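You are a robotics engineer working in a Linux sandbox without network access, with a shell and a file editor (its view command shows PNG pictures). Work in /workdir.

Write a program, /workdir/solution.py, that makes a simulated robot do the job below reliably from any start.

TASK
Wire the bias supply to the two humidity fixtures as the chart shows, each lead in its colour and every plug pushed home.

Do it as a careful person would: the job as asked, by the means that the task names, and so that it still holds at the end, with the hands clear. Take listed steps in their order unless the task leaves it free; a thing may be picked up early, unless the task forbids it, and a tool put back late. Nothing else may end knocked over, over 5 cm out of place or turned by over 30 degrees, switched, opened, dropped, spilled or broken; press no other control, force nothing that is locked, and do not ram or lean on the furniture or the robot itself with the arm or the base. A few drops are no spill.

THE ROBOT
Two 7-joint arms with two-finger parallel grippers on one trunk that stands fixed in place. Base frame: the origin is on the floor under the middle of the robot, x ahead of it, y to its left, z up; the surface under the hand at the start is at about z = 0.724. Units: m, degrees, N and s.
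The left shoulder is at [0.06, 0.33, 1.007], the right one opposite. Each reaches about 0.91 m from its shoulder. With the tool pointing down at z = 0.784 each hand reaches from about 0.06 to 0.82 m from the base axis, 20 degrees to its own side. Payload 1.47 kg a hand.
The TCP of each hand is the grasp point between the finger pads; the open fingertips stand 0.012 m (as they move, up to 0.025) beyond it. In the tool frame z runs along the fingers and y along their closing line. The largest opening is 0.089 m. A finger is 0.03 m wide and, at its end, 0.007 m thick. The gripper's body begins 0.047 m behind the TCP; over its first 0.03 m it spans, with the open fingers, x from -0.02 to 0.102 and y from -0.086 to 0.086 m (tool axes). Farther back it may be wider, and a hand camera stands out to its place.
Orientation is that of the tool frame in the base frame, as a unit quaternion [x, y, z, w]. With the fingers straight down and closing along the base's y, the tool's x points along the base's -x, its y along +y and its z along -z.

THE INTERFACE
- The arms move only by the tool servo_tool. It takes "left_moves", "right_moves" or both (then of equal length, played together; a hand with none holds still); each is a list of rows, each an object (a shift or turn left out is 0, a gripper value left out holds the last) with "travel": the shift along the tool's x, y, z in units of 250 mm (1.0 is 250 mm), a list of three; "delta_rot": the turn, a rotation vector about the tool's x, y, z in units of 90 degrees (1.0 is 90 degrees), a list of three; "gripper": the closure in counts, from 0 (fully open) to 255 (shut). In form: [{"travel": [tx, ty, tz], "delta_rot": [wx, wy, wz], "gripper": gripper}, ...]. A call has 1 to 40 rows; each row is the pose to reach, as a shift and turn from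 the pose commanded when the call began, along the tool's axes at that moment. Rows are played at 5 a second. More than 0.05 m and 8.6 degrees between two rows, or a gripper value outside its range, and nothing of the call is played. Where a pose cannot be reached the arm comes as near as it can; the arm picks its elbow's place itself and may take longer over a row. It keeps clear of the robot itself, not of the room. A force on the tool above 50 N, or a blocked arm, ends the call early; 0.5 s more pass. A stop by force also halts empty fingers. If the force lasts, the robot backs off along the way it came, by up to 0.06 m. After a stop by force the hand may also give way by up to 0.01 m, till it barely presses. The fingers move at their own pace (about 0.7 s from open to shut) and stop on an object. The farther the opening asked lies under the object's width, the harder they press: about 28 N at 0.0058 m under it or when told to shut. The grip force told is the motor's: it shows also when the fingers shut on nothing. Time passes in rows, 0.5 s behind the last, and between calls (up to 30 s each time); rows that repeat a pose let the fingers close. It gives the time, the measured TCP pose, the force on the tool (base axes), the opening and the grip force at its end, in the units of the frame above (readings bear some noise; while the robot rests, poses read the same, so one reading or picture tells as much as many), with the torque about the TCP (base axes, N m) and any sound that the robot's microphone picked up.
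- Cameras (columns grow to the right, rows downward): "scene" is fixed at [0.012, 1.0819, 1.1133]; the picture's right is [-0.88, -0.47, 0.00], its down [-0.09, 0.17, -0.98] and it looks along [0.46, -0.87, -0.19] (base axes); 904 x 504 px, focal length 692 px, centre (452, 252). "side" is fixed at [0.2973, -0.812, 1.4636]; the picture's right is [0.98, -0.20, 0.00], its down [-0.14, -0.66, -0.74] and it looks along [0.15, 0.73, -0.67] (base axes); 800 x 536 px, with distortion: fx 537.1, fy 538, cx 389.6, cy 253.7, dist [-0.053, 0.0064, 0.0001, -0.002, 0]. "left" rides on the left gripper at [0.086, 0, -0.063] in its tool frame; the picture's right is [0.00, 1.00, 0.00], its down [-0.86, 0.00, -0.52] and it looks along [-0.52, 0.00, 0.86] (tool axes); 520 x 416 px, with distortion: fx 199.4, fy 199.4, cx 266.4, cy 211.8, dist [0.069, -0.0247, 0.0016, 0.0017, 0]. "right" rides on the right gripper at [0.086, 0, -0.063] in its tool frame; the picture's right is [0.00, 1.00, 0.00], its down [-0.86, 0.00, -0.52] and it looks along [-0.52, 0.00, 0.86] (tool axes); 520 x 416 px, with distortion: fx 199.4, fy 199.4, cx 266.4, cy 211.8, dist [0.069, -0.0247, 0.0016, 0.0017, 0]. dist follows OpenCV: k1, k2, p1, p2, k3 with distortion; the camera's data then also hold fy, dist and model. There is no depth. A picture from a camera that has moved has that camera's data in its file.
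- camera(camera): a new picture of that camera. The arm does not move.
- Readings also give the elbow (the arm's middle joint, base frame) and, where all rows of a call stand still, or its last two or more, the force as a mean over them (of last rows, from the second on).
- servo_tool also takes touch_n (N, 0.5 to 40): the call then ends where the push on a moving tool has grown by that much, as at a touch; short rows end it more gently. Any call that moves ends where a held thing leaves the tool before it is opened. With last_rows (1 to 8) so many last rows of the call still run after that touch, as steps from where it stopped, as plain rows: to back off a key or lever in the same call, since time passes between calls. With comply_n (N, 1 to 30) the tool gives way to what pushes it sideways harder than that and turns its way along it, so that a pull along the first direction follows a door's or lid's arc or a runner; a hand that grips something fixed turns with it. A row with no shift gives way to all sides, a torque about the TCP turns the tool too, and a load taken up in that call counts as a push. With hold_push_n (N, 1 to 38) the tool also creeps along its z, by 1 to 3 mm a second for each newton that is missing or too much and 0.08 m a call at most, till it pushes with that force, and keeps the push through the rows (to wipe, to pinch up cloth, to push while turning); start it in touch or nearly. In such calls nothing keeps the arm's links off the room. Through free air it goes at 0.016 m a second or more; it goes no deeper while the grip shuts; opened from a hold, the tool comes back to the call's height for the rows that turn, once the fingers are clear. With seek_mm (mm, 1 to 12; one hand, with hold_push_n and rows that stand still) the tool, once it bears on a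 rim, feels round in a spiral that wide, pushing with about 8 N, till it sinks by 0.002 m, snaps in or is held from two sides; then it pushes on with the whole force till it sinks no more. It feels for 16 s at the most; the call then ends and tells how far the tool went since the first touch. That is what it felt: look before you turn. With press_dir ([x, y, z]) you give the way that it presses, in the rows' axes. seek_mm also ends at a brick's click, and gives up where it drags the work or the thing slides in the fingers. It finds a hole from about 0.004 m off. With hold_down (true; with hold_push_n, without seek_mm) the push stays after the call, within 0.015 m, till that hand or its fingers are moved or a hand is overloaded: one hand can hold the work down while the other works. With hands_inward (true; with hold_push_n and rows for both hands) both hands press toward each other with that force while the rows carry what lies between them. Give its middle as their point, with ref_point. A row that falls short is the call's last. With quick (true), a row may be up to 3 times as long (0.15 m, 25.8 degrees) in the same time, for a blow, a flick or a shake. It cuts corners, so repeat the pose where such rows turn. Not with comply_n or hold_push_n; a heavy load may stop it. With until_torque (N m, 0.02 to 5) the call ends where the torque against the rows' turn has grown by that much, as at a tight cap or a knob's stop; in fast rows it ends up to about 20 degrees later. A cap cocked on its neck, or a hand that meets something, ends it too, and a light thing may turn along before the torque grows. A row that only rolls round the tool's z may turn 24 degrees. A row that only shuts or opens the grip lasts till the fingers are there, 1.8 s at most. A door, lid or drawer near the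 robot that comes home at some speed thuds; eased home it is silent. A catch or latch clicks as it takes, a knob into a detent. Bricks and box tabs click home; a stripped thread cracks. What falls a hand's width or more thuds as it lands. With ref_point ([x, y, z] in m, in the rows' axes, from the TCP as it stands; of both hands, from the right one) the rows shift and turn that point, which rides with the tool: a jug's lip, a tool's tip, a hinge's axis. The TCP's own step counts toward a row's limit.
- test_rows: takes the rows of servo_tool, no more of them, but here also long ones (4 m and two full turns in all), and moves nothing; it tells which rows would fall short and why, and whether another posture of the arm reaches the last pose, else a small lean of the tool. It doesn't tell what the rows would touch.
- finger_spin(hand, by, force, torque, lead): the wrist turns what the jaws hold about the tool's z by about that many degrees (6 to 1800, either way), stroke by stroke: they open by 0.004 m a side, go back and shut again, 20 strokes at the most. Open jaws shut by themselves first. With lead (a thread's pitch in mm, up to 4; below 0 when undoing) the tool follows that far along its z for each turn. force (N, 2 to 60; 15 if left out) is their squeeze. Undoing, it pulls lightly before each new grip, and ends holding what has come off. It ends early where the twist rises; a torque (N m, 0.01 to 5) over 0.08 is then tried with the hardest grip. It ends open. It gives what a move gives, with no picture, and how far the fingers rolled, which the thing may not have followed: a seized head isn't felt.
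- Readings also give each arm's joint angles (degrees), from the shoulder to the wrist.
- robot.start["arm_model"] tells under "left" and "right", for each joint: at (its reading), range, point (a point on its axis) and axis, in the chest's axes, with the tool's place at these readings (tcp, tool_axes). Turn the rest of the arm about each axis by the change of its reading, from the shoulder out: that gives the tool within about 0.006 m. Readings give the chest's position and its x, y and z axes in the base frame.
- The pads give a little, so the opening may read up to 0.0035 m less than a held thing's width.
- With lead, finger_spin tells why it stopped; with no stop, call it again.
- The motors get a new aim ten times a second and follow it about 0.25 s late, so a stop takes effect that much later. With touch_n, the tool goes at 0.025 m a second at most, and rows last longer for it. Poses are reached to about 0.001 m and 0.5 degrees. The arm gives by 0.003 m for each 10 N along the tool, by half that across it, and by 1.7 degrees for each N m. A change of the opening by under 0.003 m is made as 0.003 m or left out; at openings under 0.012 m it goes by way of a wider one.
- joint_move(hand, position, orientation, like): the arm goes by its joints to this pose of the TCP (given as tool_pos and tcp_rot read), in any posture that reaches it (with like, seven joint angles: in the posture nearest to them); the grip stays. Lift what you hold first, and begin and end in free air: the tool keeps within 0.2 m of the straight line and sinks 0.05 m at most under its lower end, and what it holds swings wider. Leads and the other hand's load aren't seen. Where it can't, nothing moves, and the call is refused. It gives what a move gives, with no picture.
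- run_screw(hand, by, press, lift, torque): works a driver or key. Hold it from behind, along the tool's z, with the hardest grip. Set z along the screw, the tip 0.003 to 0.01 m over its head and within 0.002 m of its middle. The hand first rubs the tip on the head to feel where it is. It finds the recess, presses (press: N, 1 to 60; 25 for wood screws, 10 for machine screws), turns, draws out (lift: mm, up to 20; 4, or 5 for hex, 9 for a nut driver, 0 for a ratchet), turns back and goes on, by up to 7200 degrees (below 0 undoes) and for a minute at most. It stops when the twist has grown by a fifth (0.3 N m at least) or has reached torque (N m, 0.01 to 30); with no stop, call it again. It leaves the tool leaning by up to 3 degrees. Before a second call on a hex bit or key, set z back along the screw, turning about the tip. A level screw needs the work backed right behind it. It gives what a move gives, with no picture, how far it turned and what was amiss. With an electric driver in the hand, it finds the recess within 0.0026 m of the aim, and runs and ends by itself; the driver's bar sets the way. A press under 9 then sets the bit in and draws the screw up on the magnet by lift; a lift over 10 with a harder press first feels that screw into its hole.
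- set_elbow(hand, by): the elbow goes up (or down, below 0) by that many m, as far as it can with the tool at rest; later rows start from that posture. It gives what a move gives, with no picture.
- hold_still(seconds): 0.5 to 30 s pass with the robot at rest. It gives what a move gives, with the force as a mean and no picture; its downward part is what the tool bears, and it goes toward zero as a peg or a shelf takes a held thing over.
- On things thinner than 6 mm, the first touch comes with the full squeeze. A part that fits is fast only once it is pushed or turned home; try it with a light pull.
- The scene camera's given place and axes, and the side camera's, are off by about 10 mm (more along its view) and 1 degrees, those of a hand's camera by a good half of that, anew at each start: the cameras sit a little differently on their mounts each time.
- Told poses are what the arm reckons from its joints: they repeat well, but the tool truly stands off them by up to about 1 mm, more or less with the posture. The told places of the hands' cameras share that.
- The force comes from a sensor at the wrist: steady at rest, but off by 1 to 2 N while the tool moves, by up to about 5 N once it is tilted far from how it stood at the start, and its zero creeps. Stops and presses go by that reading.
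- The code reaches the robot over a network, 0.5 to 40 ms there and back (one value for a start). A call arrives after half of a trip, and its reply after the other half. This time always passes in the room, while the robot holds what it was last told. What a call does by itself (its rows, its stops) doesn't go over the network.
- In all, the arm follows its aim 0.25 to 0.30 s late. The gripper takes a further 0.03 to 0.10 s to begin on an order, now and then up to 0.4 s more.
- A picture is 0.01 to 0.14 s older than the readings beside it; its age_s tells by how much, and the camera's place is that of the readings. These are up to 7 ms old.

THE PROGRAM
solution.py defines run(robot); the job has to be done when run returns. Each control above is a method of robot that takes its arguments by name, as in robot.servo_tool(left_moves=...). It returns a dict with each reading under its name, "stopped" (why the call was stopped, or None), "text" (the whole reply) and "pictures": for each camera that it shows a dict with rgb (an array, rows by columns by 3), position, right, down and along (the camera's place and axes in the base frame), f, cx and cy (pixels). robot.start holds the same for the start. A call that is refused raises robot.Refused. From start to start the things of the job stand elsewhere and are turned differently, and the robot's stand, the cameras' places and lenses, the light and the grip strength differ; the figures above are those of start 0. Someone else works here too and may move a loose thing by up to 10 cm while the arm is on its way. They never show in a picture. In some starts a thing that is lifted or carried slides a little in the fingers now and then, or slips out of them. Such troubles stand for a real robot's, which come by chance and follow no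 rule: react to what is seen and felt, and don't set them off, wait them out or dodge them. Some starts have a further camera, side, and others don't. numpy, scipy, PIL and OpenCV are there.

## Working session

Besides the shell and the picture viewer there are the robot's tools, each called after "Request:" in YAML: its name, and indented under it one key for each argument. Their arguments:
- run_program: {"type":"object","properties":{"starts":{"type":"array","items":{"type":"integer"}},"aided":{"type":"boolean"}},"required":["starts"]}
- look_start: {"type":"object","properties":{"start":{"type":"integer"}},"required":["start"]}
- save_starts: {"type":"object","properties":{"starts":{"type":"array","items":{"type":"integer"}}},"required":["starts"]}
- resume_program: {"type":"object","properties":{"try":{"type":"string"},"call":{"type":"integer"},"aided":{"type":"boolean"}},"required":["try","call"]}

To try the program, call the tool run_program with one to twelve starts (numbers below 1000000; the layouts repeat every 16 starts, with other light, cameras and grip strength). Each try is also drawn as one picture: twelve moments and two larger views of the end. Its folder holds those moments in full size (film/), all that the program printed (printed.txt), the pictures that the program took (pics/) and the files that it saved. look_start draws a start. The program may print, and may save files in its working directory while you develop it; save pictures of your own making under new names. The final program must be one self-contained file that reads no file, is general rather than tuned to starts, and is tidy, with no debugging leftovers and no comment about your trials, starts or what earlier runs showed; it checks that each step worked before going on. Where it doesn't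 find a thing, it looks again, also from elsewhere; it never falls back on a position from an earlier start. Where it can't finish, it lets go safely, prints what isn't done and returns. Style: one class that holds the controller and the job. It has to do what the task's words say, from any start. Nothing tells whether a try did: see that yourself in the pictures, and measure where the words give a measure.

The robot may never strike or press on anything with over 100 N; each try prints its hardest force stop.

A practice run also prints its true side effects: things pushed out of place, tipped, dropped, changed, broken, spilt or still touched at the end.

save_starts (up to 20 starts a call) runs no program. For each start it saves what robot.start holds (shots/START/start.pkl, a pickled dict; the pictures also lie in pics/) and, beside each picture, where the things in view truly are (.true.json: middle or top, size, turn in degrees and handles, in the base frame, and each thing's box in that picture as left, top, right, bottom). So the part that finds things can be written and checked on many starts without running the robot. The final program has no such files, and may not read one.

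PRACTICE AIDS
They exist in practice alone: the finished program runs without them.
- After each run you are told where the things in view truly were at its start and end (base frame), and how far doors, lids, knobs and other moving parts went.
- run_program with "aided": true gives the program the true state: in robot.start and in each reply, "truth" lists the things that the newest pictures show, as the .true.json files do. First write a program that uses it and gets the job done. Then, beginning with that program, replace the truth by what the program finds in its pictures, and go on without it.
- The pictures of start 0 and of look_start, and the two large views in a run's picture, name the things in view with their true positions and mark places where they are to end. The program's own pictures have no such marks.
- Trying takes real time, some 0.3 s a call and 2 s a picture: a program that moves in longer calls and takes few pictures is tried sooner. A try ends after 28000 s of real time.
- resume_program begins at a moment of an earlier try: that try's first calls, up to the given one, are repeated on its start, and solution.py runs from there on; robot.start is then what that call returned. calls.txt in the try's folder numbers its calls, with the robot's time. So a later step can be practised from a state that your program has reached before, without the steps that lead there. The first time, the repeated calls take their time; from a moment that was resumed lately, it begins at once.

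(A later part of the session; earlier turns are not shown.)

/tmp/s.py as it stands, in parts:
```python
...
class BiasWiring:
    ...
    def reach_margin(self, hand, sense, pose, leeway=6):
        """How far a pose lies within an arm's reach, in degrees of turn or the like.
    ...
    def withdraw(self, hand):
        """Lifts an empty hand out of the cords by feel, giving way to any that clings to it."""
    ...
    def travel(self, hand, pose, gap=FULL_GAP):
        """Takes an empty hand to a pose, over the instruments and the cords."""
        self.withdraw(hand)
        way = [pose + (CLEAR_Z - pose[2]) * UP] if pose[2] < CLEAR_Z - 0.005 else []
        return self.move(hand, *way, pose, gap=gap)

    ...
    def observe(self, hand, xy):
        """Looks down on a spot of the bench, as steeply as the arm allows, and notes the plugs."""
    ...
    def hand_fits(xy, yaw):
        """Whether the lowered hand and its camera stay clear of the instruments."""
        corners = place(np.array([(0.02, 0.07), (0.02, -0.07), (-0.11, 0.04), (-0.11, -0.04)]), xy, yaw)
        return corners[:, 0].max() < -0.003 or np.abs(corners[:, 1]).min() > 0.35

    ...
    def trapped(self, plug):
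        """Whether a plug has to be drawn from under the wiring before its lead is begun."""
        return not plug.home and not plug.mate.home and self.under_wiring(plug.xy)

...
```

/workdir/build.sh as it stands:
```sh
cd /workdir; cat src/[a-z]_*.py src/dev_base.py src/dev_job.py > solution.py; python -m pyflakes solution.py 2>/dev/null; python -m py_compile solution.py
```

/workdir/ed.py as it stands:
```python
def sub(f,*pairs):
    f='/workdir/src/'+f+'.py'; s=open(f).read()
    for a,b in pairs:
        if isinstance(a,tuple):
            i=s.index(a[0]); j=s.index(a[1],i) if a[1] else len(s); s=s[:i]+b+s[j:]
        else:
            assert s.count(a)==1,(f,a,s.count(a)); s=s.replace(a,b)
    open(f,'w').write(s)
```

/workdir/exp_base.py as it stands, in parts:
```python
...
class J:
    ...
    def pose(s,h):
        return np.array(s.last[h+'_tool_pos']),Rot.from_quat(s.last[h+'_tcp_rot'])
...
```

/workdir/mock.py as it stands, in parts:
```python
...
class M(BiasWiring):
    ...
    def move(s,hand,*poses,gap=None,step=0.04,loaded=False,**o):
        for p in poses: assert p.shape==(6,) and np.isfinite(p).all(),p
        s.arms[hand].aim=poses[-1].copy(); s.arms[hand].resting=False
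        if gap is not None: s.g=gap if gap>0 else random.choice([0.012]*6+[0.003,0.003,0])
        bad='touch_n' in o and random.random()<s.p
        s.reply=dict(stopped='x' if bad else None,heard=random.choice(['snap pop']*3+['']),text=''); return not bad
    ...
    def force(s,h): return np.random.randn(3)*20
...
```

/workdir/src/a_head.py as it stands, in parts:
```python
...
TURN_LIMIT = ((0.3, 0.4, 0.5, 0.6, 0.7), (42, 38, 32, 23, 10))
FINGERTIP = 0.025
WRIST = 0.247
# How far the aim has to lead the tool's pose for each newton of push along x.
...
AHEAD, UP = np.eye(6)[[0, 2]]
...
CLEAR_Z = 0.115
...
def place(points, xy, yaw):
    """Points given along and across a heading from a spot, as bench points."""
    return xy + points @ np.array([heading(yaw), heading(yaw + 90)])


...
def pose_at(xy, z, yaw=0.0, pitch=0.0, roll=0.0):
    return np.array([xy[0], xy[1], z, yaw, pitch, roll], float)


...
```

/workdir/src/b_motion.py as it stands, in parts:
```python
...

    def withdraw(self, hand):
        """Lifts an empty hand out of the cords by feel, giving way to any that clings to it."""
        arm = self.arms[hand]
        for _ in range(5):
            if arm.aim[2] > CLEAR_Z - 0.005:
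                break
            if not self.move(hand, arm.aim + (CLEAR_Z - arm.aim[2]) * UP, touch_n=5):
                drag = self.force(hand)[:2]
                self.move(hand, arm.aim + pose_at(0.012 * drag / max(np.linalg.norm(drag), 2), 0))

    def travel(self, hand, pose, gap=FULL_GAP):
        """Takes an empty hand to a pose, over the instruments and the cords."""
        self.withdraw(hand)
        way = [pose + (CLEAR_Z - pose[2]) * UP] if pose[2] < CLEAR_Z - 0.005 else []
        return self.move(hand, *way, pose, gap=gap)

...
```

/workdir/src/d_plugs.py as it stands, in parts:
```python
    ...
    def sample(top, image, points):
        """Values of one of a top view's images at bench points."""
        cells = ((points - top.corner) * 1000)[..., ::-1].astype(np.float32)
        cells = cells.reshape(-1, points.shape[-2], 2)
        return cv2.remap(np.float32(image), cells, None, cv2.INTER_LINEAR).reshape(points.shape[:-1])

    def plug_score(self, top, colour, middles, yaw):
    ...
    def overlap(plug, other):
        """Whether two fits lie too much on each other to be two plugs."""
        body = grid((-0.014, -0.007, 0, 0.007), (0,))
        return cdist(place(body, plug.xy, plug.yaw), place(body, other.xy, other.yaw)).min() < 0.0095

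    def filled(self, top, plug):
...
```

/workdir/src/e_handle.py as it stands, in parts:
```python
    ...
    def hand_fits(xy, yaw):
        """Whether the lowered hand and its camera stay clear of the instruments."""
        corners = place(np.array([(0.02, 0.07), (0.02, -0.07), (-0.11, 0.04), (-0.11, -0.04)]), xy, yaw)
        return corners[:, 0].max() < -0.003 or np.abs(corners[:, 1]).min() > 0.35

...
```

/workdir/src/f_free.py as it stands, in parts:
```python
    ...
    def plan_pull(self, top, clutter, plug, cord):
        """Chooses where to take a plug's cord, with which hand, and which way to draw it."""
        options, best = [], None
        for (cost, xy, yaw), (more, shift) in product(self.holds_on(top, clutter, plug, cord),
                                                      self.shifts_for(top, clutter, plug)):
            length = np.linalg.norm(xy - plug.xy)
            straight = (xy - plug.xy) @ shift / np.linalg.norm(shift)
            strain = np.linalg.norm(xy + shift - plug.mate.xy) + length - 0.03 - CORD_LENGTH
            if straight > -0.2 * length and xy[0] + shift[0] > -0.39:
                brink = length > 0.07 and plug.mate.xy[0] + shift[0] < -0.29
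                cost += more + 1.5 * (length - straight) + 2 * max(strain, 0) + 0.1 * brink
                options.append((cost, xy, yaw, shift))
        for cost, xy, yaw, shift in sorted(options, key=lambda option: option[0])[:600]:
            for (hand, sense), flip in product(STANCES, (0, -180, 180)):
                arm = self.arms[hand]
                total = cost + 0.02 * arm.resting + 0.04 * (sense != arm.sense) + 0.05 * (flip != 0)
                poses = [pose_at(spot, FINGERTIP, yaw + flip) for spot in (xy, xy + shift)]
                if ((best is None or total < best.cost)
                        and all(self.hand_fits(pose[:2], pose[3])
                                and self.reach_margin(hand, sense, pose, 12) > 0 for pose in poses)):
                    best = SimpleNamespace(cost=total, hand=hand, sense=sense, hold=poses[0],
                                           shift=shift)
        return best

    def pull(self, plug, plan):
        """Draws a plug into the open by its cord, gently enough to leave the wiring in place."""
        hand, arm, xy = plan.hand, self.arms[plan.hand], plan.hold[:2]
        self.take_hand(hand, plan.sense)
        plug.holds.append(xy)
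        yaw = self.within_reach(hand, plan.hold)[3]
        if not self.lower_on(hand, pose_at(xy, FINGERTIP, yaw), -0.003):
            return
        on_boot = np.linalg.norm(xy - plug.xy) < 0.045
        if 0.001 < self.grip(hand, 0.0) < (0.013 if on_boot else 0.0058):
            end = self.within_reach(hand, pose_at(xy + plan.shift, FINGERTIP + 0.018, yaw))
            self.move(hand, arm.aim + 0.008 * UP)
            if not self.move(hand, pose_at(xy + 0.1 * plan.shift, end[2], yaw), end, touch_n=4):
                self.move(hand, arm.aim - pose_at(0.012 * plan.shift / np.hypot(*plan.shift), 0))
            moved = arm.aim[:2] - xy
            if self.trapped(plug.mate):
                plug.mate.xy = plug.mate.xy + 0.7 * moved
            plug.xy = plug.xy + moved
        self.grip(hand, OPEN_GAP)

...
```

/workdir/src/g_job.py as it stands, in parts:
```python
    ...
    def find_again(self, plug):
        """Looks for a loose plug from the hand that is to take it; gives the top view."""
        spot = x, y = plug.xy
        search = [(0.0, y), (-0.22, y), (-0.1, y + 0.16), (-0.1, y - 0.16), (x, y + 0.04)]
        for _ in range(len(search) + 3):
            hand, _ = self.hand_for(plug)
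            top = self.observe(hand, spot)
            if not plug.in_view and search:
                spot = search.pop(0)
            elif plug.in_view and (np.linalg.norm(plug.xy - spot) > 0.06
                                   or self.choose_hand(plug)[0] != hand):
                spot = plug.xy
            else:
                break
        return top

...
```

```bash
cd /workdir && cp -r src src_v17 && python - <<'E'
from ed import sub
sub('b_motion',
 (('    def withdraw(self, hand):','    def travel('),
'''    def withdraw(self, hand):
        """Lifts an empty hand out of the cords by feel, slackening any that clings to it."""
        arm = self.arms[hand]
        if arm.aim[2] > CLEAR_Z - 0.005:
            return
        for _ in range(5):
            if self.move(hand, arm.aim + max(CLEAR_Z - arm.aim[2], 0.02) * UP, touch_n=5):
                return
            drag = self.force(hand)[:2] + [2, 0]
            shift = 0.03 * drag / max(np.linalg.norm(drag), 1)
            shift[0] = min(shift[0], max(-0.06 - arm.aim[0], 0))
            self.move(hand, arm.aim + pose_at(shift, 0), touch_n=5)

'''))
sub('f_free',
 ('''                self.move(hand, arm.aim - pose_at(0.012 * plan.shift / np.hypot(*plan.shift), 0))
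''','''                back = xy - arm.aim[:2]
                self.move(hand, arm.aim + pose_at(0.03 * back / max(np.linalg.norm(back), 0.03), 0))
'''),
 ('''                if ((best is None or total < best.cost)
                        and all(self.hand_fits(pose[:2], pose[3])
                                and self.reach_margin(hand, sense, pose, 12) > 0 for pose in poses)):
''','''                if (best is None or total < best.cost) and all(
                        self.hand_fits(pose[:2], pose[3])
                        and self.reach_margin(hand, sense, pose, 12) > 0 for pose in poses):
'''))
sub('g_job',
 ('''        """Looks for a loose plug from the hand that is to take it; gives the top view."""
''','''        """Looks for a loose plug from the hand that is to take it; gives the top view.

        A trapped plug is looked at from farther back, to see its cord beyond the wiring.
        """
'''),
 ('''            top = self.observe(hand, spot)
            if not plug.in_view and search:''','''            top = self.observe(hand, (spot[0] - 0.04 * self.trapped(plug), spot[1]))
            if not plug.in_view and search:'''))
sub('d_plugs',
 ('''        return cv2.remap(np.float32(image), cells, None, cv2.INTER_LINEAR).reshape(points.shape[:-1])
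''','''        values = cv2.remap(np.float32(image), cells, None, cv2.INTER_LINEAR)
        return values.reshape(points.shape[:-1])
'''),
 ('''        return cdist(place(body, plug.xy, plug.yaw), place(body, other.xy, other.yaw)).min() < 0.0095
''','''        return cdist(*(place(body, fit.xy, fit.yaw) for fit in (plug, other))).min() < 0.0095
'''))
sub('e_handle',
 ('''        corners = place(np.array([(0.02, 0.07), (0.02, -0.07), (-0.11, 0.04), (-0.11, -0.04)]), xy, yaw)
''','''        corners = place(HAND_OUTLINE, xy, yaw)
'''))
sub('a_head',('''FINGERTIP = 0.025
''','''HAND_OUTLINE = np.array([(0.02, 0.07), (0.02, -0.07), (-0.11, 0.04), (-0.11, -0.04)])
FINGERTIP = 0.025
'''))
E
awk 'length>100{print FILENAME":"FNR}' src/[a-z]_*.py; sh build.sh; for c in $(grep -oE '^[A-Z_]+' src/a_head.py | sort -u); do n=$(cat src/[a-z]_*.py | grep -cw $c); [ $n -lt 2 ] && echo unused $c; done; for c in $(cat src/[a-z]_*.py | grep -oE 'def [a-z_]+' | cut -c5- | sort -u); do n=$(cat src/[a-z]_*.py | grep -cw $c); [ $n -lt 2 ] && echo unused $c; done; python mock.py 0.2 014_100 2>&1 | tail -5
```

```text
unused __init__
Not done: the blue plug for jack A4.
Not done: the yellow plug for jack 3.
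Not done: the black plug for jack 8.
Not done: the black plug for jack B4.
014_100 8
```

Request:
run_program:
  starts: [205,221,212,207,204,200,208,214,203,211,206,213]

```text
start 205: the program ran to its end; ended at 904 s after 545 calls; force stops 0; side effects: none; picture: runs/019_start205/film.png
truly, at the start (base frame, m): red test lead middle [0.376, 0.27, 0.721]; red banana plug middle [0.476, 0.34, 0.725], turned -69.0 degrees; red banana plug middle [0.496, 0.287, 0.725], turned -69.0 degrees; black test lead middle [0.386, -0.011, 0.721]; black banana plug middle [0.487, 0.066, 0.725], turned -65.0 degrees; black banana plug middle [0.51, 0.015, 0.725], turned -65.0 degrees; yellow test lead middle [0.439, 0.095, 0.721]; yellow banana plug middle [0.538, 0.17, 0.725], turned -66.0 degrees; yellow banana plug middle [0.56, 0.119, 0.725], turned -66.0 degrees; blue test lead middle [0.434, -0.107, 0.722]; blue banana plug middle [0.525, -0.026, 0.725], turned -62.0 degrees; blue banana plug middle [0.551, -0.076, 0.725], turned -59.0 degrees; yellow test lead middle [0.503, -0.439, 0.721]; yellow banana plug middle [0.569, -0.338, 0.725], turned -47.0 degrees; yellow banana plug middle [0.608, -0.379, 0.725], turned -47.0 degrees; blue test lead middle [0.5, -0.331, 0.721]
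truly, at the end (base frame, m): red test lead middle [0.493, 0.115, 0.741]; red banana plug middle [0.574, 0.235, 0.761], turned -77.0 degrees; red banana plug middle [0.618, 0.048, 0.761], turned -77.0 degrees; black test lead middle [0.494, 0.081, 0.737]; black banana plug middle [0.582, 0.2, 0.761], turned -77.0 degrees; black banana plug middle [0.626, 0.013, 0.761], turned -77.0 degrees; yellow test lead middle [0.527, 0.014, 0.744]; yellow banana plug middle [0.59, 0.165, 0.761], turned -77.0 degrees; yellow banana plug middle [0.651, -0.093, 0.76], turned -77.0 degrees; blue test lead middle [0.539, -0.021, 0.744]; blue banana plug middle [0.599, 0.13, 0.761], turned -77.0 degrees; blue banana plug middle [0.659, -0.128, 0.761], turned -77.0 degrees; yellow test lead middle [0.577, -0.174, 0.743]; yellow banana plug middle [0.635, -0.023, 0.761], turned -77.0 degrees; yellow banana plug middle [0.695, -0.28, 0.761], turned -77.0 degrees; blue test lead middle [0.577, -0.209, 0.736]

start 221: the program ran to its end; ended at 980 s after 527 calls; force stops 0; side effects: none; picture: runs/019_start221/film.png
truly, at the start (base frame, m): red test lead middle [0.376, 0.27, 0.715]; red banana plug middle [0.476, 0.34, 0.719], turned -69.0 degrees; red banana plug middle [0.496, 0.287, 0.719], turned -69.0 degrees; black test lead middle [0.386, -0.011, 0.715]; black banana plug middle [0.487, 0.066, 0.719], turned -65.0 degrees; black banana plug middle [0.51, 0.015, 0.719], turned -65.0 degrees; yellow test lead middle [0.439, 0.095, 0.715]; yellow banana plug middle [0.538, 0.17, 0.719], turned -66.0 degrees; yellow banana plug middle [0.56, 0.119, 0.719], turned -66.0 degrees; blue test lead middle [0.434, -0.107, 0.716]; blue banana plug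 middle [0.525, -0.026, 0.719], turned -62.0 degrees; blue banana plug middle [0.551, -0.076, 0.719], turned -59.0 degrees; yellow test lead middle [0.503, -0.439, 0.715]; yellow banana plug middle [0.569, -0.338, 0.719], turned -47.0 degrees; yellow banana plug middle [0.608, -0.379, 0.719], turned -47.0 degrees; blue test lead middle [0.5, -0.331, 0.715]
truly, at the end (base frame, m): red test lead middle [0.493, 0.116, 0.734]; red banana plug middle [0.574, 0.235, 0.755], turned -76.0 degrees; red banana plug middle [0.618, 0.048, 0.755], turned -77.0 degrees; black test lead middle [0.494, 0.08, 0.731]; black banana plug middle [0.582, 0.2, 0.755], turned -77.0 degrees; black banana plug middle [0.626, 0.013, 0.755], turned -77.0 degrees; yellow test lead middle [0.535, 0.015, 0.746]; yellow banana plug middle [0.651, -0.093, 0.755], turned -77.0 degrees; yellow banana plug middle [0.59, 0.165, 0.755], turned -76.0 degrees; blue test lead middle [0.553, -0.038, 0.744]; blue banana plug middle [0.659, -0.128, 0.755], turned 103.0 degrees; blue banana plug middle [0.599, 0.13, 0.755], turned 104.0 degrees; yellow test lead middle [0.588, -0.156, 0.74]; yellow banana plug middle [0.635, -0.023, 0.755], turned -77.0 degrees; yellow banana plug middle [0.695, -0.28, 0.755], turned -77.0 degrees; blue test lead middle [0.578, -0.21, 0.73]

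start 212: the program ran to its end; ended at 1073 s after 594 calls; force stops 0; side effects: none; picture: runs/019_start212/film.png
truly, at the start (base frame, m): red test lead middle [0.346, 0.328, 0.726]; red banana plug middle [0.467, 0.317, 0.729], turned -109.0 degrees; red banana plug middle [0.448, 0.264, 0.729], turned -109.0 degrees; black test lead middle [0.397, 0.03, 0.726]; black banana plug middle [0.502, 0.1, 0.729], turned -69.0 degrees; black banana plug middle [0.522, 0.048, 0.729], turned -69.0 degrees; yellow test lead middle [0.354, 0.174, 0.726]; yellow banana plug middle [0.476, 0.197, 0.729], turned -92.0 degrees; yellow banana plug middle [0.474, 0.141, 0.729], turned -93.0 degrees; blue test lead middle [0.458, -0.045, 0.726]; blue banana plug middle [0.569, 0.006, 0.729], turned -79.0 degrees; blue banana plug middle [0.579, -0.049, 0.729], turned -79.0 degrees; yellow test lead middle [0.419, -0.385, 0.726]; yellow banana plug middle [0.511, -0.306, 0.729], turned -62.0 degrees; yellow banana plug middle [0.535, -0.357, 0.729], turned -58.0 degrees; blue test lead middle [0.51, -0.362, 0.726]
truly, at the end (base frame, m): red test lead middle [0.509, 0.144, 0.747]; red banana plug middle [0.603, 0.246, 0.765], turned -83.0 degrees; red banana plug middle [0.626, 0.054, 0.765], turned -82.0 degrees; black test lead middle [0.508, 0.1, 0.741]; black banana plug middle [0.607, 0.21, 0.765], turned -83.0 degrees; black banana plug middle [0.631, 0.019, 0.765], turned -83.0 degrees; yellow test lead middle [0.534, 0.031, 0.745]; yellow banana plug middle [0.612, 0.174, 0.765], turned -83.0 degrees; yellow banana plug middle [0.644, -0.089, 0.765], turned -83.0 degrees; blue test lead middle [0.542, -0.004, 0.744]; blue banana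 plug middle [0.616, 0.139, 0.765], turned -83.0 degrees; blue banana plug middle [0.649, -0.124, 0.765], turned -83.0 degrees; yellow test lead middle [0.565, -0.17, 0.746]; yellow banana plug middle [0.635, -0.017, 0.765], turned -83.0 degrees; yellow banana plug middle [0.668, -0.28, 0.765], turned -83.0 degrees; blue test lead middle [0.572, -0.194, 0.761]

start 207: the program ran to its end; ended at 880 s after 511 calls; force stops 0; side effects: none; picture: runs/019_start207/film.png
truly, at the start (base frame, m): red test lead middle [0.349, 0.084, 0.719]; red banana plug middle [0.467, 0.11, 0.723], turned -91.0 degrees; red banana plug middle [0.466, 0.053, 0.723], turned -91.0 degrees; black test lead middle [0.438, -0.042, 0.719]; black banana plug middle [0.564, -0.027, 0.723], turned -96.0 degrees; black banana plug middle [0.558, -0.083, 0.723], turned -96.0 degrees; yellow test lead middle [0.464, 0.037, 0.719]; yellow banana plug middle [0.573, 0.095, 0.723], turned -75.0 degrees; yellow banana plug middle [0.588, 0.041, 0.723], turned -75.0 degrees; blue test lead middle [0.426, -0.131, 0.719]; blue banana plug middle [0.547, -0.128, 0.723], turned -102.0 degrees; blue banana plug middle [0.536, -0.183, 0.723], turned -102.0 degrees; yellow test lead middle [0.395, -0.478, 0.719]; yellow banana plug middle [0.507, -0.436, 0.723], turned -83.0 degrees; yellow banana plug middle [0.515, -0.491, 0.723], turned -83.0 degrees; blue test lead middle [0.402, -0.361, 0.719]
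truly, at the end (base frame, m): red test lead middle [0.531, 0.012, 0.741]; red banana plug middle [0.645, 0.1, 0.759], turned -94.0 degrees; red banana plug middle [0.63, -0.093, 0.759], turned -94.0 degrees; black test lead middle [0.527, -0.039, 0.735]; black banana plug middle [0.642, 0.064, 0.759], turned -94.0 degrees; black banana plug middle [0.627, -0.129, 0.759], turned -95.0 degrees; yellow test lead middle [0.536, -0.088, 0.738]; yellow banana plug middle [0.64, 0.028, 0.759], turned -94.0 degrees; yellow banana plug middle [0.619, -0.236, 0.759], turned -95.0 degrees; blue test lead middle [0.536, -0.134, 0.738]; blue banana plug middle [0.637, -0.008, 0.759], turned -94.0 degrees; blue banana plug middle [0.616, -0.272, 0.759], turned -95.0 degrees; yellow test lead middle [0.525, -0.299, 0.745]; yellow banana plug middle [0.625, -0.164, 0.759], turned -95.0 degrees; yellow banana plug middle [0.604, -0.429, 0.759], turned -95.0 degrees; blue test lead middle [0.512, -0.325, 0.737]

start 204: the program ran to its end; ended at 761 s after 465 calls; force stops 0; side effects: none; picture: runs/019_start204/film.png
truly, at the start (base frame, m): red test lead middle [0.44, 0.354, 0.717]; red banana plug middle [0.56, 0.336, 0.721], turned -112.0 degrees; red banana plug middle [0.539, 0.284, 0.721], turned -112.0 degrees; black test lead middle [0.383, 0.066, 0.719]; black banana plug middle [0.507, 0.094, 0.721], turned -90.0 degrees; black banana plug middle [0.507, 0.036, 0.721], turned -93.0 degrees; yellow test lead middle [0.396, 0.126, 0.717]; yellow banana plug middle [0.493, 0.204, 0.721], turned -64.0 degrees; yellow banana plug middle [0.517, 0.154, 0.721], turned -67.0 degrees; blue test lead middle [0.426, -0.079, 0.717]; blue banana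 plug middle [0.528, -0.012, 0.721], turned -70.0 degrees; blue banana plug middle [0.546, -0.065, 0.721], turned -70.0 degrees; yellow test lead middle [0.478, -0.384, 0.718]; yellow banana plug middle [0.578, -0.316, 0.721], turned -67.0 degrees; yellow banana plug middle [0.598, -0.368, 0.721], turned -72.0 degrees; blue test lead middle [0.468, -0.257, 0.717]
truly, at the end (base frame, m): red test lead middle [0.49, 0.123, 0.738]; red banana plug middle [0.582, 0.235, 0.757], turned -81.0 degrees; red banana plug middle [0.61, 0.044, 0.757], turned -82.0 degrees; black test lead middle [0.49, 0.087, 0.732]; black banana plug middle [0.587, 0.199, 0.757], turned -81.0 degrees; black banana plug middle [0.615, 0.009, 0.757], turned -82.0 degrees; yellow test lead middle [0.518, 0.018, 0.737]; yellow banana plug middle [0.592, 0.164, 0.757], turned -81.0 degrees; yellow banana plug middle [0.631, -0.098, 0.757], turned -82.0 degrees; blue test lead middle [0.527, -0.016, 0.737]; blue banana plug middle [0.598, 0.128, 0.757], turned -81.0 degrees; blue banana plug middle [0.637, -0.134, 0.757], turned -82.0 degrees; yellow test lead middle [0.55, -0.172, 0.744]; yellow banana plug middle [0.66, -0.289, 0.757], turned 98.0 degrees; yellow banana plug middle [0.621, -0.027, 0.757], turned 98.0 degrees; blue test lead middle [0.547, -0.208, 0.736]

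start 200: the program ran to its end; ended at 1894 s after 1095 calls; force stops 0; side effects: none; picture: runs/019_start200/film.png
truly, at the start (base frame, m): red test lead middle [0.612, 0.275, 0.731]; red banana plug middle [0.732, 0.261, 0.735], turned -110.0 degrees; red banana plug middle [0.713, 0.209, 0.735], turned -110.0 degrees; black test lead middle [0.437, 0.046, 0.731]; black banana plug middle [0.559, 0.006, 0.735], turned -123.0 degrees; black banana plug middle [0.528, -0.041, 0.735], turned -123.0 degrees; yellow test lead middle [0.398, 0.139, 0.731]; yellow banana plug middle [0.517, 0.107, 0.735], turned -118.0 degrees; yellow banana plug middle [0.491, 0.058, 0.735], turned -118.0 degrees; blue test lead middle [0.404, -0.122, 0.732]; blue banana plug middle [0.521, -0.088, 0.735], turned -88.0 degrees; blue banana plug middle [0.523, -0.144, 0.735], turned -91.0 degrees; yellow test lead middle [0.286, -0.38, 0.731]; yellow banana plug middle [0.403, -0.351, 0.735], turned -89.0 degrees; yellow banana plug middle [0.404, -0.407, 0.735], turned -89.0 degrees; blue test lead middle [0.327, -0.251, 0.731]
truly, at the end (base frame, m): red test lead middle [0.537, 0.059, 0.748]; red banana plug middle [0.659, 0.133, 0.771], turned -102.0 degrees; red banana plug middle [0.62, -0.056, 0.771], turned -102.0 degrees; black test lead middle [0.522, 0.024, 0.746]; black banana plug middle [0.652, 0.098, 0.77], turned -102.0 degrees; black banana plug middle [0.613, -0.091, 0.77], turned -102.0 degrees; yellow test lead middle [0.53, -0.047, 0.747]; yellow banana plug middle [0.645, 0.063, 0.771], turned -101.0 degrees; yellow banana plug middle [0.591, -0.197, 0.77], turned -102.0 degrees; blue test lead middle [0.524, -0.097, 0.752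]; blue banana plug middle [0.637, 0.028, 0.771], turned -102.0 degrees; blue banana plug middle [0.583, -0.232, 0.77], turned -102.0 degrees; yellow test lead middle [0.49, -0.236, 0.753]; yellow banana plug middle [0.605, -0.126, 0.771], turned -101.0 degrees; yellow banana plug middle [0.552, -0.385, 0.771], turned -102.0 degrees; blue test lead middle [0.475, -0.273, 0.75]

start 208: the program ran to its end; ended at 1071 s after 582 calls; force stops 5, the hardest at 70 N; side effects: none; picture: runs/019_start208/film.png
truly, at the start (base frame, m): red test lead middle [0.512, 0.209, 0.719]; red banana plug middle [0.586, 0.306, 0.722], turned -51.0 degrees; red banana plug middle [0.621, 0.262, 0.722], turned -51.0 degrees; black test lead middle [0.489, 0.106, 0.719]; black banana plug middle [0.618, 0.098, 0.722], turned -99.0 degrees; black banana plug middle [0.597, 0.046, 0.722], turned -106.0 degrees; yellow test lead middle [0.469, 0.144, 0.721]; yellow banana plug middle [0.582, 0.188, 0.722], turned -74.0 degrees; yellow banana plug middle [0.593, 0.15, 0.722], turned -79.0 degrees; blue test lead middle [0.515, -0.031, 0.719]; blue banana plug middle [0.63, 0.009, 0.722], turned -85.0 degrees; blue banana plug middle [0.635, -0.047, 0.722], turned -85.0 degrees; yellow test lead middle [0.593, -0.377, 0.719]; yellow banana plug middle [0.692, -0.308, 0.722], turned -69.0 degrees; yellow banana plug middle [0.712, -0.361, 0.722], turned -69.0 degrees; blue test lead middle [0.507, -0.265, 0.719]
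truly, at the end (base frame, m): red test lead middle [0.584, 0.137, 0.74]; red banana plug middle [0.677, 0.248, 0.758], turned -82.0 degrees; red banana plug middle [0.703, 0.057, 0.758], turned -82.0 degrees; black test lead middle [0.583, 0.11, 0.734]; black banana plug middle [0.682, 0.212, 0.758], turned -82.0 degrees; black banana plug middle [0.708, 0.021, 0.758], turned -82.0 degrees; yellow test lead middle [0.642, 0.037, 0.747]; yellow banana plug middle [0.722, -0.086, 0.758], turned -82.0 degrees; yellow banana plug middle [0.687, 0.176, 0.758], turned -82.0 degrees; blue test lead middle [0.621, -0.007, 0.739]; blue banana plug middle [0.692, 0.141, 0.758], turned -82.0 degrees; blue banana plug middle [0.727, -0.122, 0.758], turned -83.0 degrees; yellow test lead middle [0.669, -0.152, 0.753]; yellow banana plug middle [0.713, -0.015, 0.759], turned -83.0 degrees; yellow banana plug middle [0.748, -0.277, 0.758], turned -83.0 degrees; blue test lead middle [0.636, -0.197, 0.735]

start 214: the program ran to its end; ended at 748 s after 426 calls; force stops 0; side effects: none; picture: runs/019_start214/film.png
truly, at the start (base frame, m): red test lead middle [0.484, 0.283, 0.724]; red banana plug middle [0.6, 0.249, 0.727], turned -120.0 degrees; red banana plug middle [0.573, 0.201, 0.727], turned -120.0 degrees; black test lead middle [0.409, 0.048, 0.724]; black banana plug middle [0.536, 0.032, 0.728], turned -109.0 degrees; black banana plug middle [0.517, -0.02, 0.727], turned -109.0 degrees; yellow test lead middle [0.474, 0.079, 0.724]; yellow banana plug middle [0.592, 0.116, 0.727], turned -85.0 degrees; yellow banana plug middle [0.597, 0.061, 0.727], turned -85.0 degrees; blue test lead middle [0.44, -0.053, 0.724]; blue banana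 plug middle [0.56, -0.068, 0.727], turned -111.0 degrees; blue banana plug middle [0.54, -0.121, 0.727], turned -111.0 degrees; yellow test lead middle [0.302, -0.341, 0.724]; yellow banana plug middle [0.422, -0.36, 0.727], turned -113.0 degrees; yellow banana plug middle [0.4, -0.412, 0.727], turned -113.0 degrees; blue test lead middle [0.338, -0.242, 0.724]
truly, at the end (base frame, m): red test lead middle [0.536, 0.075, 0.744]; red banana plug middle [0.662, 0.146, 0.763], turned -103.0 degrees; red banana plug middle [0.619, -0.042, 0.763], turned -103.0 degrees; black test lead middle [0.521, 0.035, 0.739]; black banana plug middle [0.654, 0.111, 0.763], turned -103.0 degrees; black banana plug middle [0.611, -0.077, 0.763], turned -103.0 degrees; yellow test lead middle [0.522, -0.032, 0.746]; yellow banana plug middle [0.646, 0.076, 0.763], turned -103.0 degrees; yellow banana plug middle [0.587, -0.183, 0.763], turned -103.0 degrees; blue test lead middle [0.518, -0.068, 0.746]; blue banana plug middle [0.638, 0.041, 0.763], turned -103.0 degrees; blue banana plug middle [0.579, -0.218, 0.763], turned -103.0 degrees; yellow test lead middle [0.484, -0.222, 0.746]; yellow banana plug middle [0.603, -0.112, 0.763], turned -103.0 degrees; yellow banana plug middle [0.544, -0.371, 0.763], turned -103.0 degrees; blue test lead middle [0.468, -0.255, 0.741]

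start 203: the program ran to its end; ended at 891 s after 504 calls; force stops 0; side effects: none; picture: runs/019_start203/film.png
truly, at the start (base frame, m): red test lead middle [0.408, 0.331, 0.726]; red banana plug middle [0.529, 0.322, 0.73], turned -107.0 degrees; red banana plug middle [0.513, 0.269, 0.73], turned -107.0 degrees; black test lead middle [0.445, 0.009, 0.726]; black banana plug middle [0.546, 0.085, 0.73], turned -66.0 degrees; black banana plug middle [0.569, 0.034, 0.73], turned -66.0 degrees; yellow test lead middle [0.432, 0.164, 0.726]; yellow banana plug middle [0.545, 0.214, 0.73], turned -79.0 degrees; yellow banana plug middle [0.556, 0.16, 0.73], turned -79.0 degrees; blue test lead middle [0.493, -0.065, 0.726]; blue banana plug middle [0.602, -0.012, 0.73], turned -78.0 degrees; blue banana plug middle [0.614, -0.067, 0.73], turned -78.0 degrees; yellow test lead middle [0.544, -0.38, 0.727]; yellow banana plug middle [0.633, -0.299, 0.73], turned -65.0 degrees; yellow banana plug middle [0.66, -0.349, 0.73], turned -65.0 degrees; blue test lead middle [0.54, -0.221, 0.726]
truly, at the end (base frame, m): red test lead middle [0.554, 0.142, 0.746]; red banana plug middle [0.644, 0.254, 0.765], turned -80.0 degrees; red banana plug middle [0.676, 0.064, 0.765], turned -81.0 degrees; black test lead middle [0.555, 0.104, 0.741]; black banana plug middle [0.65, 0.218, 0.766], turned -80.0 degrees; black banana plug middle [0.682, 0.028, 0.765], turned -81.0 degrees; yellow test lead middle [0.584, 0.036, 0.745]; yellow banana plug middle [0.656, 0.183, 0.766], turned -80.0 degrees; yellow banana plug middle [0.699, -0.078, 0.765], turned -81.0 degrees; blue test lead middle [0.593, 0.002, 0.746]; blue banana plug middle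 [0.662, 0.147, 0.766], turned -80.0 degrees; blue banana plug middle [0.705, -0.114, 0.766], turned -81.0 degrees; yellow test lead middle [0.619, -0.154, 0.75]; yellow banana plug middle [0.687, -0.007, 0.766], turned -81.0 degrees; yellow banana plug middle [0.731, -0.269, 0.765], turned -81.0 degrees; blue test lead middle [0.616, -0.191, 0.745]

start 211: the program ran to its end; ended at 873 s after 536 calls; force stops 0; side effects: none; picture: runs/019_start211/film.png
truly, at the start (base frame, m): red test lead middle [0.389, 0.303, 0.724]; red banana plug middle [0.498, 0.355, 0.727], turned -78.0 degrees; red banana plug middle [0.51, 0.3, 0.727], turned -78.0 degrees; black test lead middle [0.322, 0.011, 0.724]; black banana plug middle [0.431, 0.085, 0.727], turned -68.0 degrees; black banana plug middle [0.441, 0.03, 0.727], turned -69.0 degrees; yellow test lead middle [0.279, 0.117, 0.724]; yellow banana plug middle [0.387, 0.178, 0.727], turned -73.0 degrees; yellow banana plug middle [0.403, 0.125, 0.727], turned -73.0 degrees; blue test lead middle [0.339, -0.055, 0.724]; blue banana plug middle [0.447, -0.018, 0.727], turned -84.0 degrees; blue banana plug middle [0.465, -0.069, 0.727], turned -84.0 degrees; yellow test lead middle [0.321, -0.294, 0.724]; yellow banana plug middle [0.441, -0.301, 0.727], turned -106.0 degrees; yellow banana plug middle [0.426, -0.355, 0.727], turned -106.0 degrees; blue test lead middle [0.428, -0.283, 0.724]
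truly, at the end (base frame, m): red test lead middle [0.438, 0.137, 0.741]; red banana plug middle [0.534, 0.243, 0.763], turned -84.0 degrees; red banana plug middle [0.552, 0.051, 0.763], turned -85.0 degrees; black test lead middle [0.435, 0.094, 0.743]; black banana plug middle [0.538, 0.207, 0.763], turned -85.0 degrees; black banana plug middle [0.556, 0.015, 0.763], turned -85.0 degrees; yellow test lead middle [0.459, 0.028, 0.745]; yellow banana plug middle [0.541, 0.171, 0.763], turned -84.0 degrees; yellow banana plug middle [0.566, -0.092, 0.763], turned -85.0 degrees; blue test lead middle [0.466, -0.005, 0.742]; blue banana plug middle [0.544, 0.135, 0.763], turned -84.0 degrees; blue banana plug middle [0.569, -0.128, 0.763], turned -85.0 degrees; yellow test lead middle [0.481, -0.158, 0.743]; yellow banana plug middle [0.559, -0.021, 0.763], turned -84.0 degrees; yellow banana plug middle [0.584, -0.285, 0.763], turned -85.0 degrees; blue test lead middle [0.491, -0.196, 0.748]

start 206: the program ran to its end; ended at 732 s after 431 calls; force stops 0; side effects: none; picture: runs/019_start206/film.png
truly, at the start (base frame, m): red test lead middle [0.474, 0.348, 0.72]; red banana plug middle [0.589, 0.387, 0.724], turned -85.0 degrees; red banana plug middle [0.594, 0.331, 0.724], turned -85.0 degrees; black test lead middle [0.383, 0.138, 0.72]; black banana plug middle [0.509, 0.121, 0.724], turned -110.0 degrees; black banana plug middle [0.49, 0.069, 0.724], turned -110.0 degrees; yellow test lead middle [0.416, 0.211, 0.72]; yellow banana plug middle [0.537, 0.237, 0.724], turned -91.0 degrees; yellow banana plug middle [0.536, 0.181, 0.724], turned -91.0 degrees; blue test lead middle [0.403, 0.009, 0.72]; blue banana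 plug middle [0.523, 0.027, 0.724], turned -95.0 degrees; blue banana plug middle [0.518, -0.029, 0.724], turned -95.0 degrees; yellow test lead middle [0.318, -0.349, 0.72]; yellow banana plug middle [0.416, -0.28, 0.724], turned -68.0 degrees; yellow banana plug middle [0.437, -0.332, 0.724], turned -68.0 degrees; blue test lead middle [0.326, -0.169, 0.72]
truly, at the end (base frame, m): red test lead middle [0.477, 0.163, 0.741]; red banana plug middle [0.588, 0.254, 0.76], turned -93.0 degrees; red banana plug middle [0.579, 0.062, 0.76], turned -93.0 degrees; black test lead middle [0.47, 0.127, 0.736]; black banana plug middle [0.587, 0.218, 0.76], turned -93.0 degrees; black banana plug middle [0.577, 0.026, 0.76], turned -93.0 degrees; yellow test lead middle [0.483, 0.055, 0.739]; yellow banana plug middle [0.585, 0.182, 0.76], turned -93.0 degrees; yellow banana plug middle [0.572, -0.082, 0.76], turned -93.0 degrees; blue test lead middle [0.486, 0.019, 0.739]; blue banana plug middle [0.583, 0.147, 0.76], turned -93.0 degrees; blue banana plug middle [0.57, -0.118, 0.76], turned -93.0 degrees; yellow test lead middle [0.478, -0.139, 0.742]; yellow banana plug middle [0.575, -0.01, 0.76], turned -93.0 degrees; yellow banana plug middle [0.562, -0.275, 0.76], turned -93.0 degrees; blue test lead middle [0.467, -0.174, 0.739]

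start 213: the program ran to its end; ended at 898 s after 523 calls; force stops 0; side effects: none; picture: runs/019_start213/film.png
truly, at the start (base frame, m): red test lead middle [0.461, 0.24, 0.726]; red banana plug middle [0.582, 0.23, 0.73], turned -108.0 degrees; red banana plug middle [0.565, 0.177, 0.73], turned -108.0 degrees; black test lead middle [0.498, 0.057, 0.726]; black banana plug middle [0.622, 0.084, 0.73], turned -91.0 degrees; black banana plug middle [0.621, 0.028, 0.73], turned -91.0 degrees; yellow test lead middle [0.549, 0.21, 0.727]; yellow banana plug middle [0.673, 0.208, 0.73], turned -108.0 degrees; yellow banana plug middle [0.656, 0.155, 0.73], turned -108.0 degrees; blue test lead middle [0.519, -0.025, 0.726]; blue banana plug middle [0.64, -0.026, 0.73], turned -104.0 degrees; blue banana plug middle [0.626, -0.08, 0.73], turned -104.0 degrees; yellow test lead middle [0.414, -0.298, 0.726]; yellow banana plug middle [0.535, -0.299, 0.73], turned -104.0 degrees; yellow banana plug middle [0.521, -0.354, 0.73], turned -104.0 degrees; blue test lead middle [0.421, -0.195, 0.726]
truly, at the end (base frame, m): red test lead middle [0.615, 0.131, 0.749]; red banana plug middle [0.688, 0.02, 0.766], turned -100.0 degrees; red banana plug middle [0.722, 0.21, 0.765], turned -100.0 degrees; black test lead middle [0.59, 0.096, 0.739]; black banana plug middle [0.716, 0.175, 0.765], turned -100.0 degrees; black banana plug middle [0.681, -0.015, 0.765], turned -100.0 degrees; yellow test lead middle [0.616, 0.02, 0.752]; yellow banana plug middle [0.662, -0.121, 0.766], turned -101.0 degrees; yellow banana plug middle [0.709, 0.139, 0.765], turned -100.0 degrees; blue test lead middle [0.59, -0.011, 0.742]; blue banana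 plug middle [0.703, 0.104, 0.765], turned -100.0 degrees; blue banana plug middle [0.656, -0.157, 0.766], turned -100.0 degrees; yellow test lead middle [0.561, -0.166, 0.75]; yellow banana plug middle [0.675, -0.051, 0.765], turned -100.0 degrees; yellow banana plug middle [0.628, -0.311, 0.766], turned -100.0 degrees; blue test lead middle [0.546, -0.199, 0.745]
```

```bash
cd /workdir; python sm.py 019 | cut -c1-260; cat runs/019_*/printed.txt; grep -n "passed its limit\|blocked" runs/019_*/log.txt | cut -c1-300
```

```text
== 019_start200
red>A1 S22:1(26,404,-8)c0 pull S25:1(-78,356,-32)c0 home LOST:A1:31 S31:A1(35,459,-8)c0 HOIST <#155 pop> home S32:A1(-206,268,78)c0 home True
red>7 S41:7(-61,-19,0)c96 pull S42:7(-223,-3,2)c0 missed missed home S46:B3(-110,-77,-4)c1 PUTDOWN S47:B3(-111,-77,-4)c1 PUTDOWN S48:B3(-107,-83,-6)c0 HOIST <#379 pop> home S49:B3(-194,-213,-72)c0 home True
blu>A4 S50:6(-141,-68,-134)c124 pull S51:6(-140,-67,-136)c112 pull S52:6(-140,-62,-138)c112 pull S53:A4(-152,56,42)c0 pull S54:6(-137,-60,-142)c106 PUTDOWN S56:A4(-198,26,86)c0 home LOST:6:64 S64:6(-97,4,28)c22 HOIST <#510 pop> home LOST:6:72 S72:6(-102,-24,-3
blu>A4 S92:6(-89,-6,-156)c191 pull S93:6(-88,-6,-156)c175 pull S94:6(-90,-7,-156)c156 pull S95:6(-89,-7,-156)c158 HOIST <#743 pop> home S97:6(-99,13,54)c73 pull LOST:6:105 S105:6(-91,11,66)c81 HOIST <#798 pop> home S107:6(-104,17,62)c125 pull S108:6(-99,16,56)
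blu>A4 LOST:6:160 S160:6(-90,14,70)c89 HOIST <#1040 pop> home S162:6(-190,121,58)c0 missed home True
END 16 real 3406.308 1893.6 pulls 21 grip 28 outs 0
== 019_start203
yel>A3 S24:5(-113,240,2)c102 pull S25:A3(-119,295,-4)c0 missed stuck PUTDOWN S28:5(-193,222,-56)c0 home S30:A3(-182,286,88)c0 home True
red>A1 S31:1(-140,355,-32)c0 missed stuck PUTDOWN S34:A1(-113,386,-4)c0 home S36:1(-192,258,-96)c0 home True
END 16 real 1515.535 891.1 pulls 6 grip 26 outs 0
== 019_start204
yel>3 S40:B1(-85,-265,-8)c104 pull S42:3(-151,-258,2)c52 pull S44:B1(-260,-234,2)c306 pull S45:B1(-243,-355,-12)c0 home S46:3(-238,-189,118)c0 home True
END 16 real 1284.705 760.7 pulls 8 grip 28 outs 0
== 019_start205
red>7 S27:7(-51,-26,-10)c0 pull S28:7(-53,-26,-6)c0 pull S29:7(-188,-79,-10)c2450 pull S31:7(-229,-86,0)c0 home S32:B3(-182,-49,-10)c176 pull S33:B3(-258,-76,78)c71 pull S34:B3(-263,-133,82)c0 home True
yel>A3 S46:A3(-61,264,10)c71 pull S47:A3(-63,263,4)c71 pull S49:5(-61,209,12)c105 pull S50:5(-62,209,14)c97 pull S51:A3(-64,263,4)c61 pull S52:5(-137,221,-14)c37 pull S53:A3(-209,283,-8)c0 home S54:5(-224,214,-112)c0 home True
END 16 real 1481.840 903.9 pulls 15 grip 25 outs 0
== 019_start206
END 16 real 1342.409 732.4 pulls 6 grip 28 outs 1
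== 019_start207
yel>A3 S25:5(-65,256,20)c0 pull S26:5(-110,234,28)c0 pull <#169 stopped in row 1 (right hand): the held thing left the tool; the commanded pose is now the> S27:5(-107,234,30)c0 pull S28:5(-101,226,22)c0 home S29:A3(-100,305,60)c0 home True
yel>3 S43:B1(-97,-280,12)c78 pull S44:B1(-210,-320,8)c0 home S45:3(-156,-232,30)c19 PUTDOWN S46:3(-159,-230,30)c13 PUTDOWN S47:3(-159,-228,28)c19 HOIST <#465 pop> home S49:3(-164,-75,18)c40 home True
END 16 real 1656.537 880.1 pulls 9 grip 28 outs 0
== 019_start208
yel>A3 S25:A3(-99,272,32)c10 pull S26:A3(-103,277,38)c1820 pull S27:A3(-102,274,32)c1741 pull S32:A3(-234,215,94)c72 PICKFAIL S33:5(-273,216,148)c0 <#219 stopped in row 2 (right hand): the force on the tool passed its limit at 62 N (the reading> <#221 stopped 
red>7 S48:7(-119,-28,-14)c46 pull S50:B3(-151,-65,-18)c36 pull S51:7(-188,-1,-10)c0 home S52:B3(-169,-65,92)c52 pull S53:B3(-204,-60,120)c0 home True
END 16 real 1897.783 1071.4 pulls 10 grip 27 outs 3
== 019_start211
yel>A3 S29:5(-154,213,12)c12 pull S30:A3(-178,258,24)c64 pull S31:A3(-211,236,12)c0 home S33:5(-187,195,-88)c64 pull S34:5(-220,238,-120)c0 home True
blu>4 S49:B2(-108,-140,140)c70 nopull LOST:4:57 S57:4(-131,-108,118)c170 nopull S58:B2(-100,-144,-48)c69 pull S59:4(-162,-47,-42)c0 pull S60:4(-190,-39,-36)c0 home S61:B2(-146,0,-40)c0 home True
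END 16 real 1523.238 872.7 pulls 10 grip 28 outs 0
== 019_start212
blu>A4 S20:6(-72,29,4)c0 missed home S22:A4(-67,88,42)c0 home True
bla>A2 LOST:2:29 S29:2(-116,134,16)c155 pull S30:2(-172,98,2)c0 home S31:A2(-124,199,60)c0 home True
red>A1 S35:A1(-138,406,-26)c0 home S36:1(-179,308,-88)c0 PUTDOWN S37:1(-199,212,-48)c1 missed missed home True
blu>4 S49:4(-51,-198,-12)c458 pull S50:B2(-80,-188,-14)c218 pull S51:B2(-81,-189,-14)c183 pull S52:B2(-81,-187,-14)c192 pull S53:4(-92,-229,4)c3 pull S55:B2(-94,-184,-8)c181 PICKFAIL S56:4(-259,-259,-42)c0 home LOST:B2:64 S64:B2(-100,-194,-50)c164 HOIST <#534 
END 16 real 1964.672 1072.8 pulls 11 grip 28 outs 0
== 019_start213
blu>A4 S22:A4(-49,73,-4)c482 pull S23:6(-54,18,-2)c0 home S24:A4(-101,100,54)c0 PICKFAIL S25:A4(-97,99,46)c22 PUTDOWN S26:A4(-81,82,40)c0 HOIST <#160 pop> home S28:A4(-237,43,92)c0 home True
yel>A3 S29:5(-66,253,-8)c17 pull S30:5(-66,253,-6)c20 pull S31:5(-126,322,-32)c987 pull S32:A3(-179,274,-48)c664 pull S33:A3(-201,285,-32)c90 pull S34:5(-223,373,-26)c0 home S36:A3(-204,150,114)c0 home True
END 16 real 1558.625 897.8 pulls 10 grip 28 outs 0
== 019_start214
blu>A4 S34:A4(-62,87,-8)c35 pull S35:6(-148,53,-2)c0 home S36:A4(-147,113,64)c0 PICKFAIL S37:A4(-140,109,64)c0 home True
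END 16 real 1342.365 747.7 pulls 5 grip 28 outs 0
== 019_start221
red>A1 S23:1(-77,387,8)c0 missed missed stuck PUTDOWN S27:A1(-95,400,-14)c0 home S29:1(-201,291,-104)c0 home True
red>7 S32:7(-49,-26,-10)c0 pull S33:7(-49,-26,-10)c0 pull S34:7(-49,-26,-10)c0 pull S35:7(-178,18,-18)c137 home S36:B3(-195,-53,-54)c0 home True
yel>A3 S47:5(-53,209,8)c493 pull S48:5(-64,214,12)c0 pull S49:5(-65,213,12)c0 pull S51:A3(-192,238,-16)c51 pull S52:A3(-223,240,-6)c0 home S54:5(-165,311,52)c0 home True
END 16 real 1821.813 979.7 pulls 11 grip 28 outs 0
runs/019_start208/log.txt:236:  #219 t369.1 r [-0.2 -22.2 70.0 0.0 2.4 0.0] err [-14.0 4.7 -4.5 0.2 -1.3 -0.2] gap 11.9/27 F [-11.2, -0.3, 2.7] q [48, 91, -95, 51, 94, 93, 170]  stopped in row 2 (right hand): the force on the tool passed its limit at 62 N (the reading 
runs/019_start208/log.txt:238:  #221 t371.1 r [-2.2 -18.6 71.1 0.2 2.3 -0.2] err [-11.9 1.7 -5.8 -0.0 -1.3 0.4] gap 11.9/27 F [-5.7, 0.1, 0.8] q [49, 90, -95, 51, 93, 92, 170]  stopped in row 2 (right hand): the force on the tool passed its limit at 60 N (the reading 
runs/019_start208/log.txt:240:  #223 t373.1 r [-2.1 -18.3 70.6 0.2 2.2 0.2] err [-11.9 4.2 -4.6 -0.0 -1.0 0.2] gap 11.9/27 F [-11.6, 1.2, 3.4] q [49, 90, -94, 51, 93, 92, 170]  stopped in row 2 (right hand): the force on the tool passed its limit at 59 N (the reading 
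runs/019_start208/log.txt:328:  #301 t517.7 r [-5.0 -20.0 72.1 0.0 -2.2 0.0] err [-11.1 2.4 -4.5 0.2 -1.0 -0.4] gap 11.9/27 F [-11.2, -3.4, 4.3] q [4, 76, 53, 38, -51, 83, -154]  stopped in row 2 (right hand): the force on the tool passed its limit at 70 N (the reading 
runs/019_start208/log.txt:329:  #302 t519.0 r [-10.1 -19.0 71.2 0.2 -2.6 -0.4] err [-6.0 1.4 -3.5 -0.0 -0.9 -0.3] gap 11.9/27 F [-11.9, -3.5, 4.4] q [5, 76, 53, 37, -51, 84, -154]  stopped in row 2 (right hand): the force on the tool passed its limit at 55 N (the reading 
```

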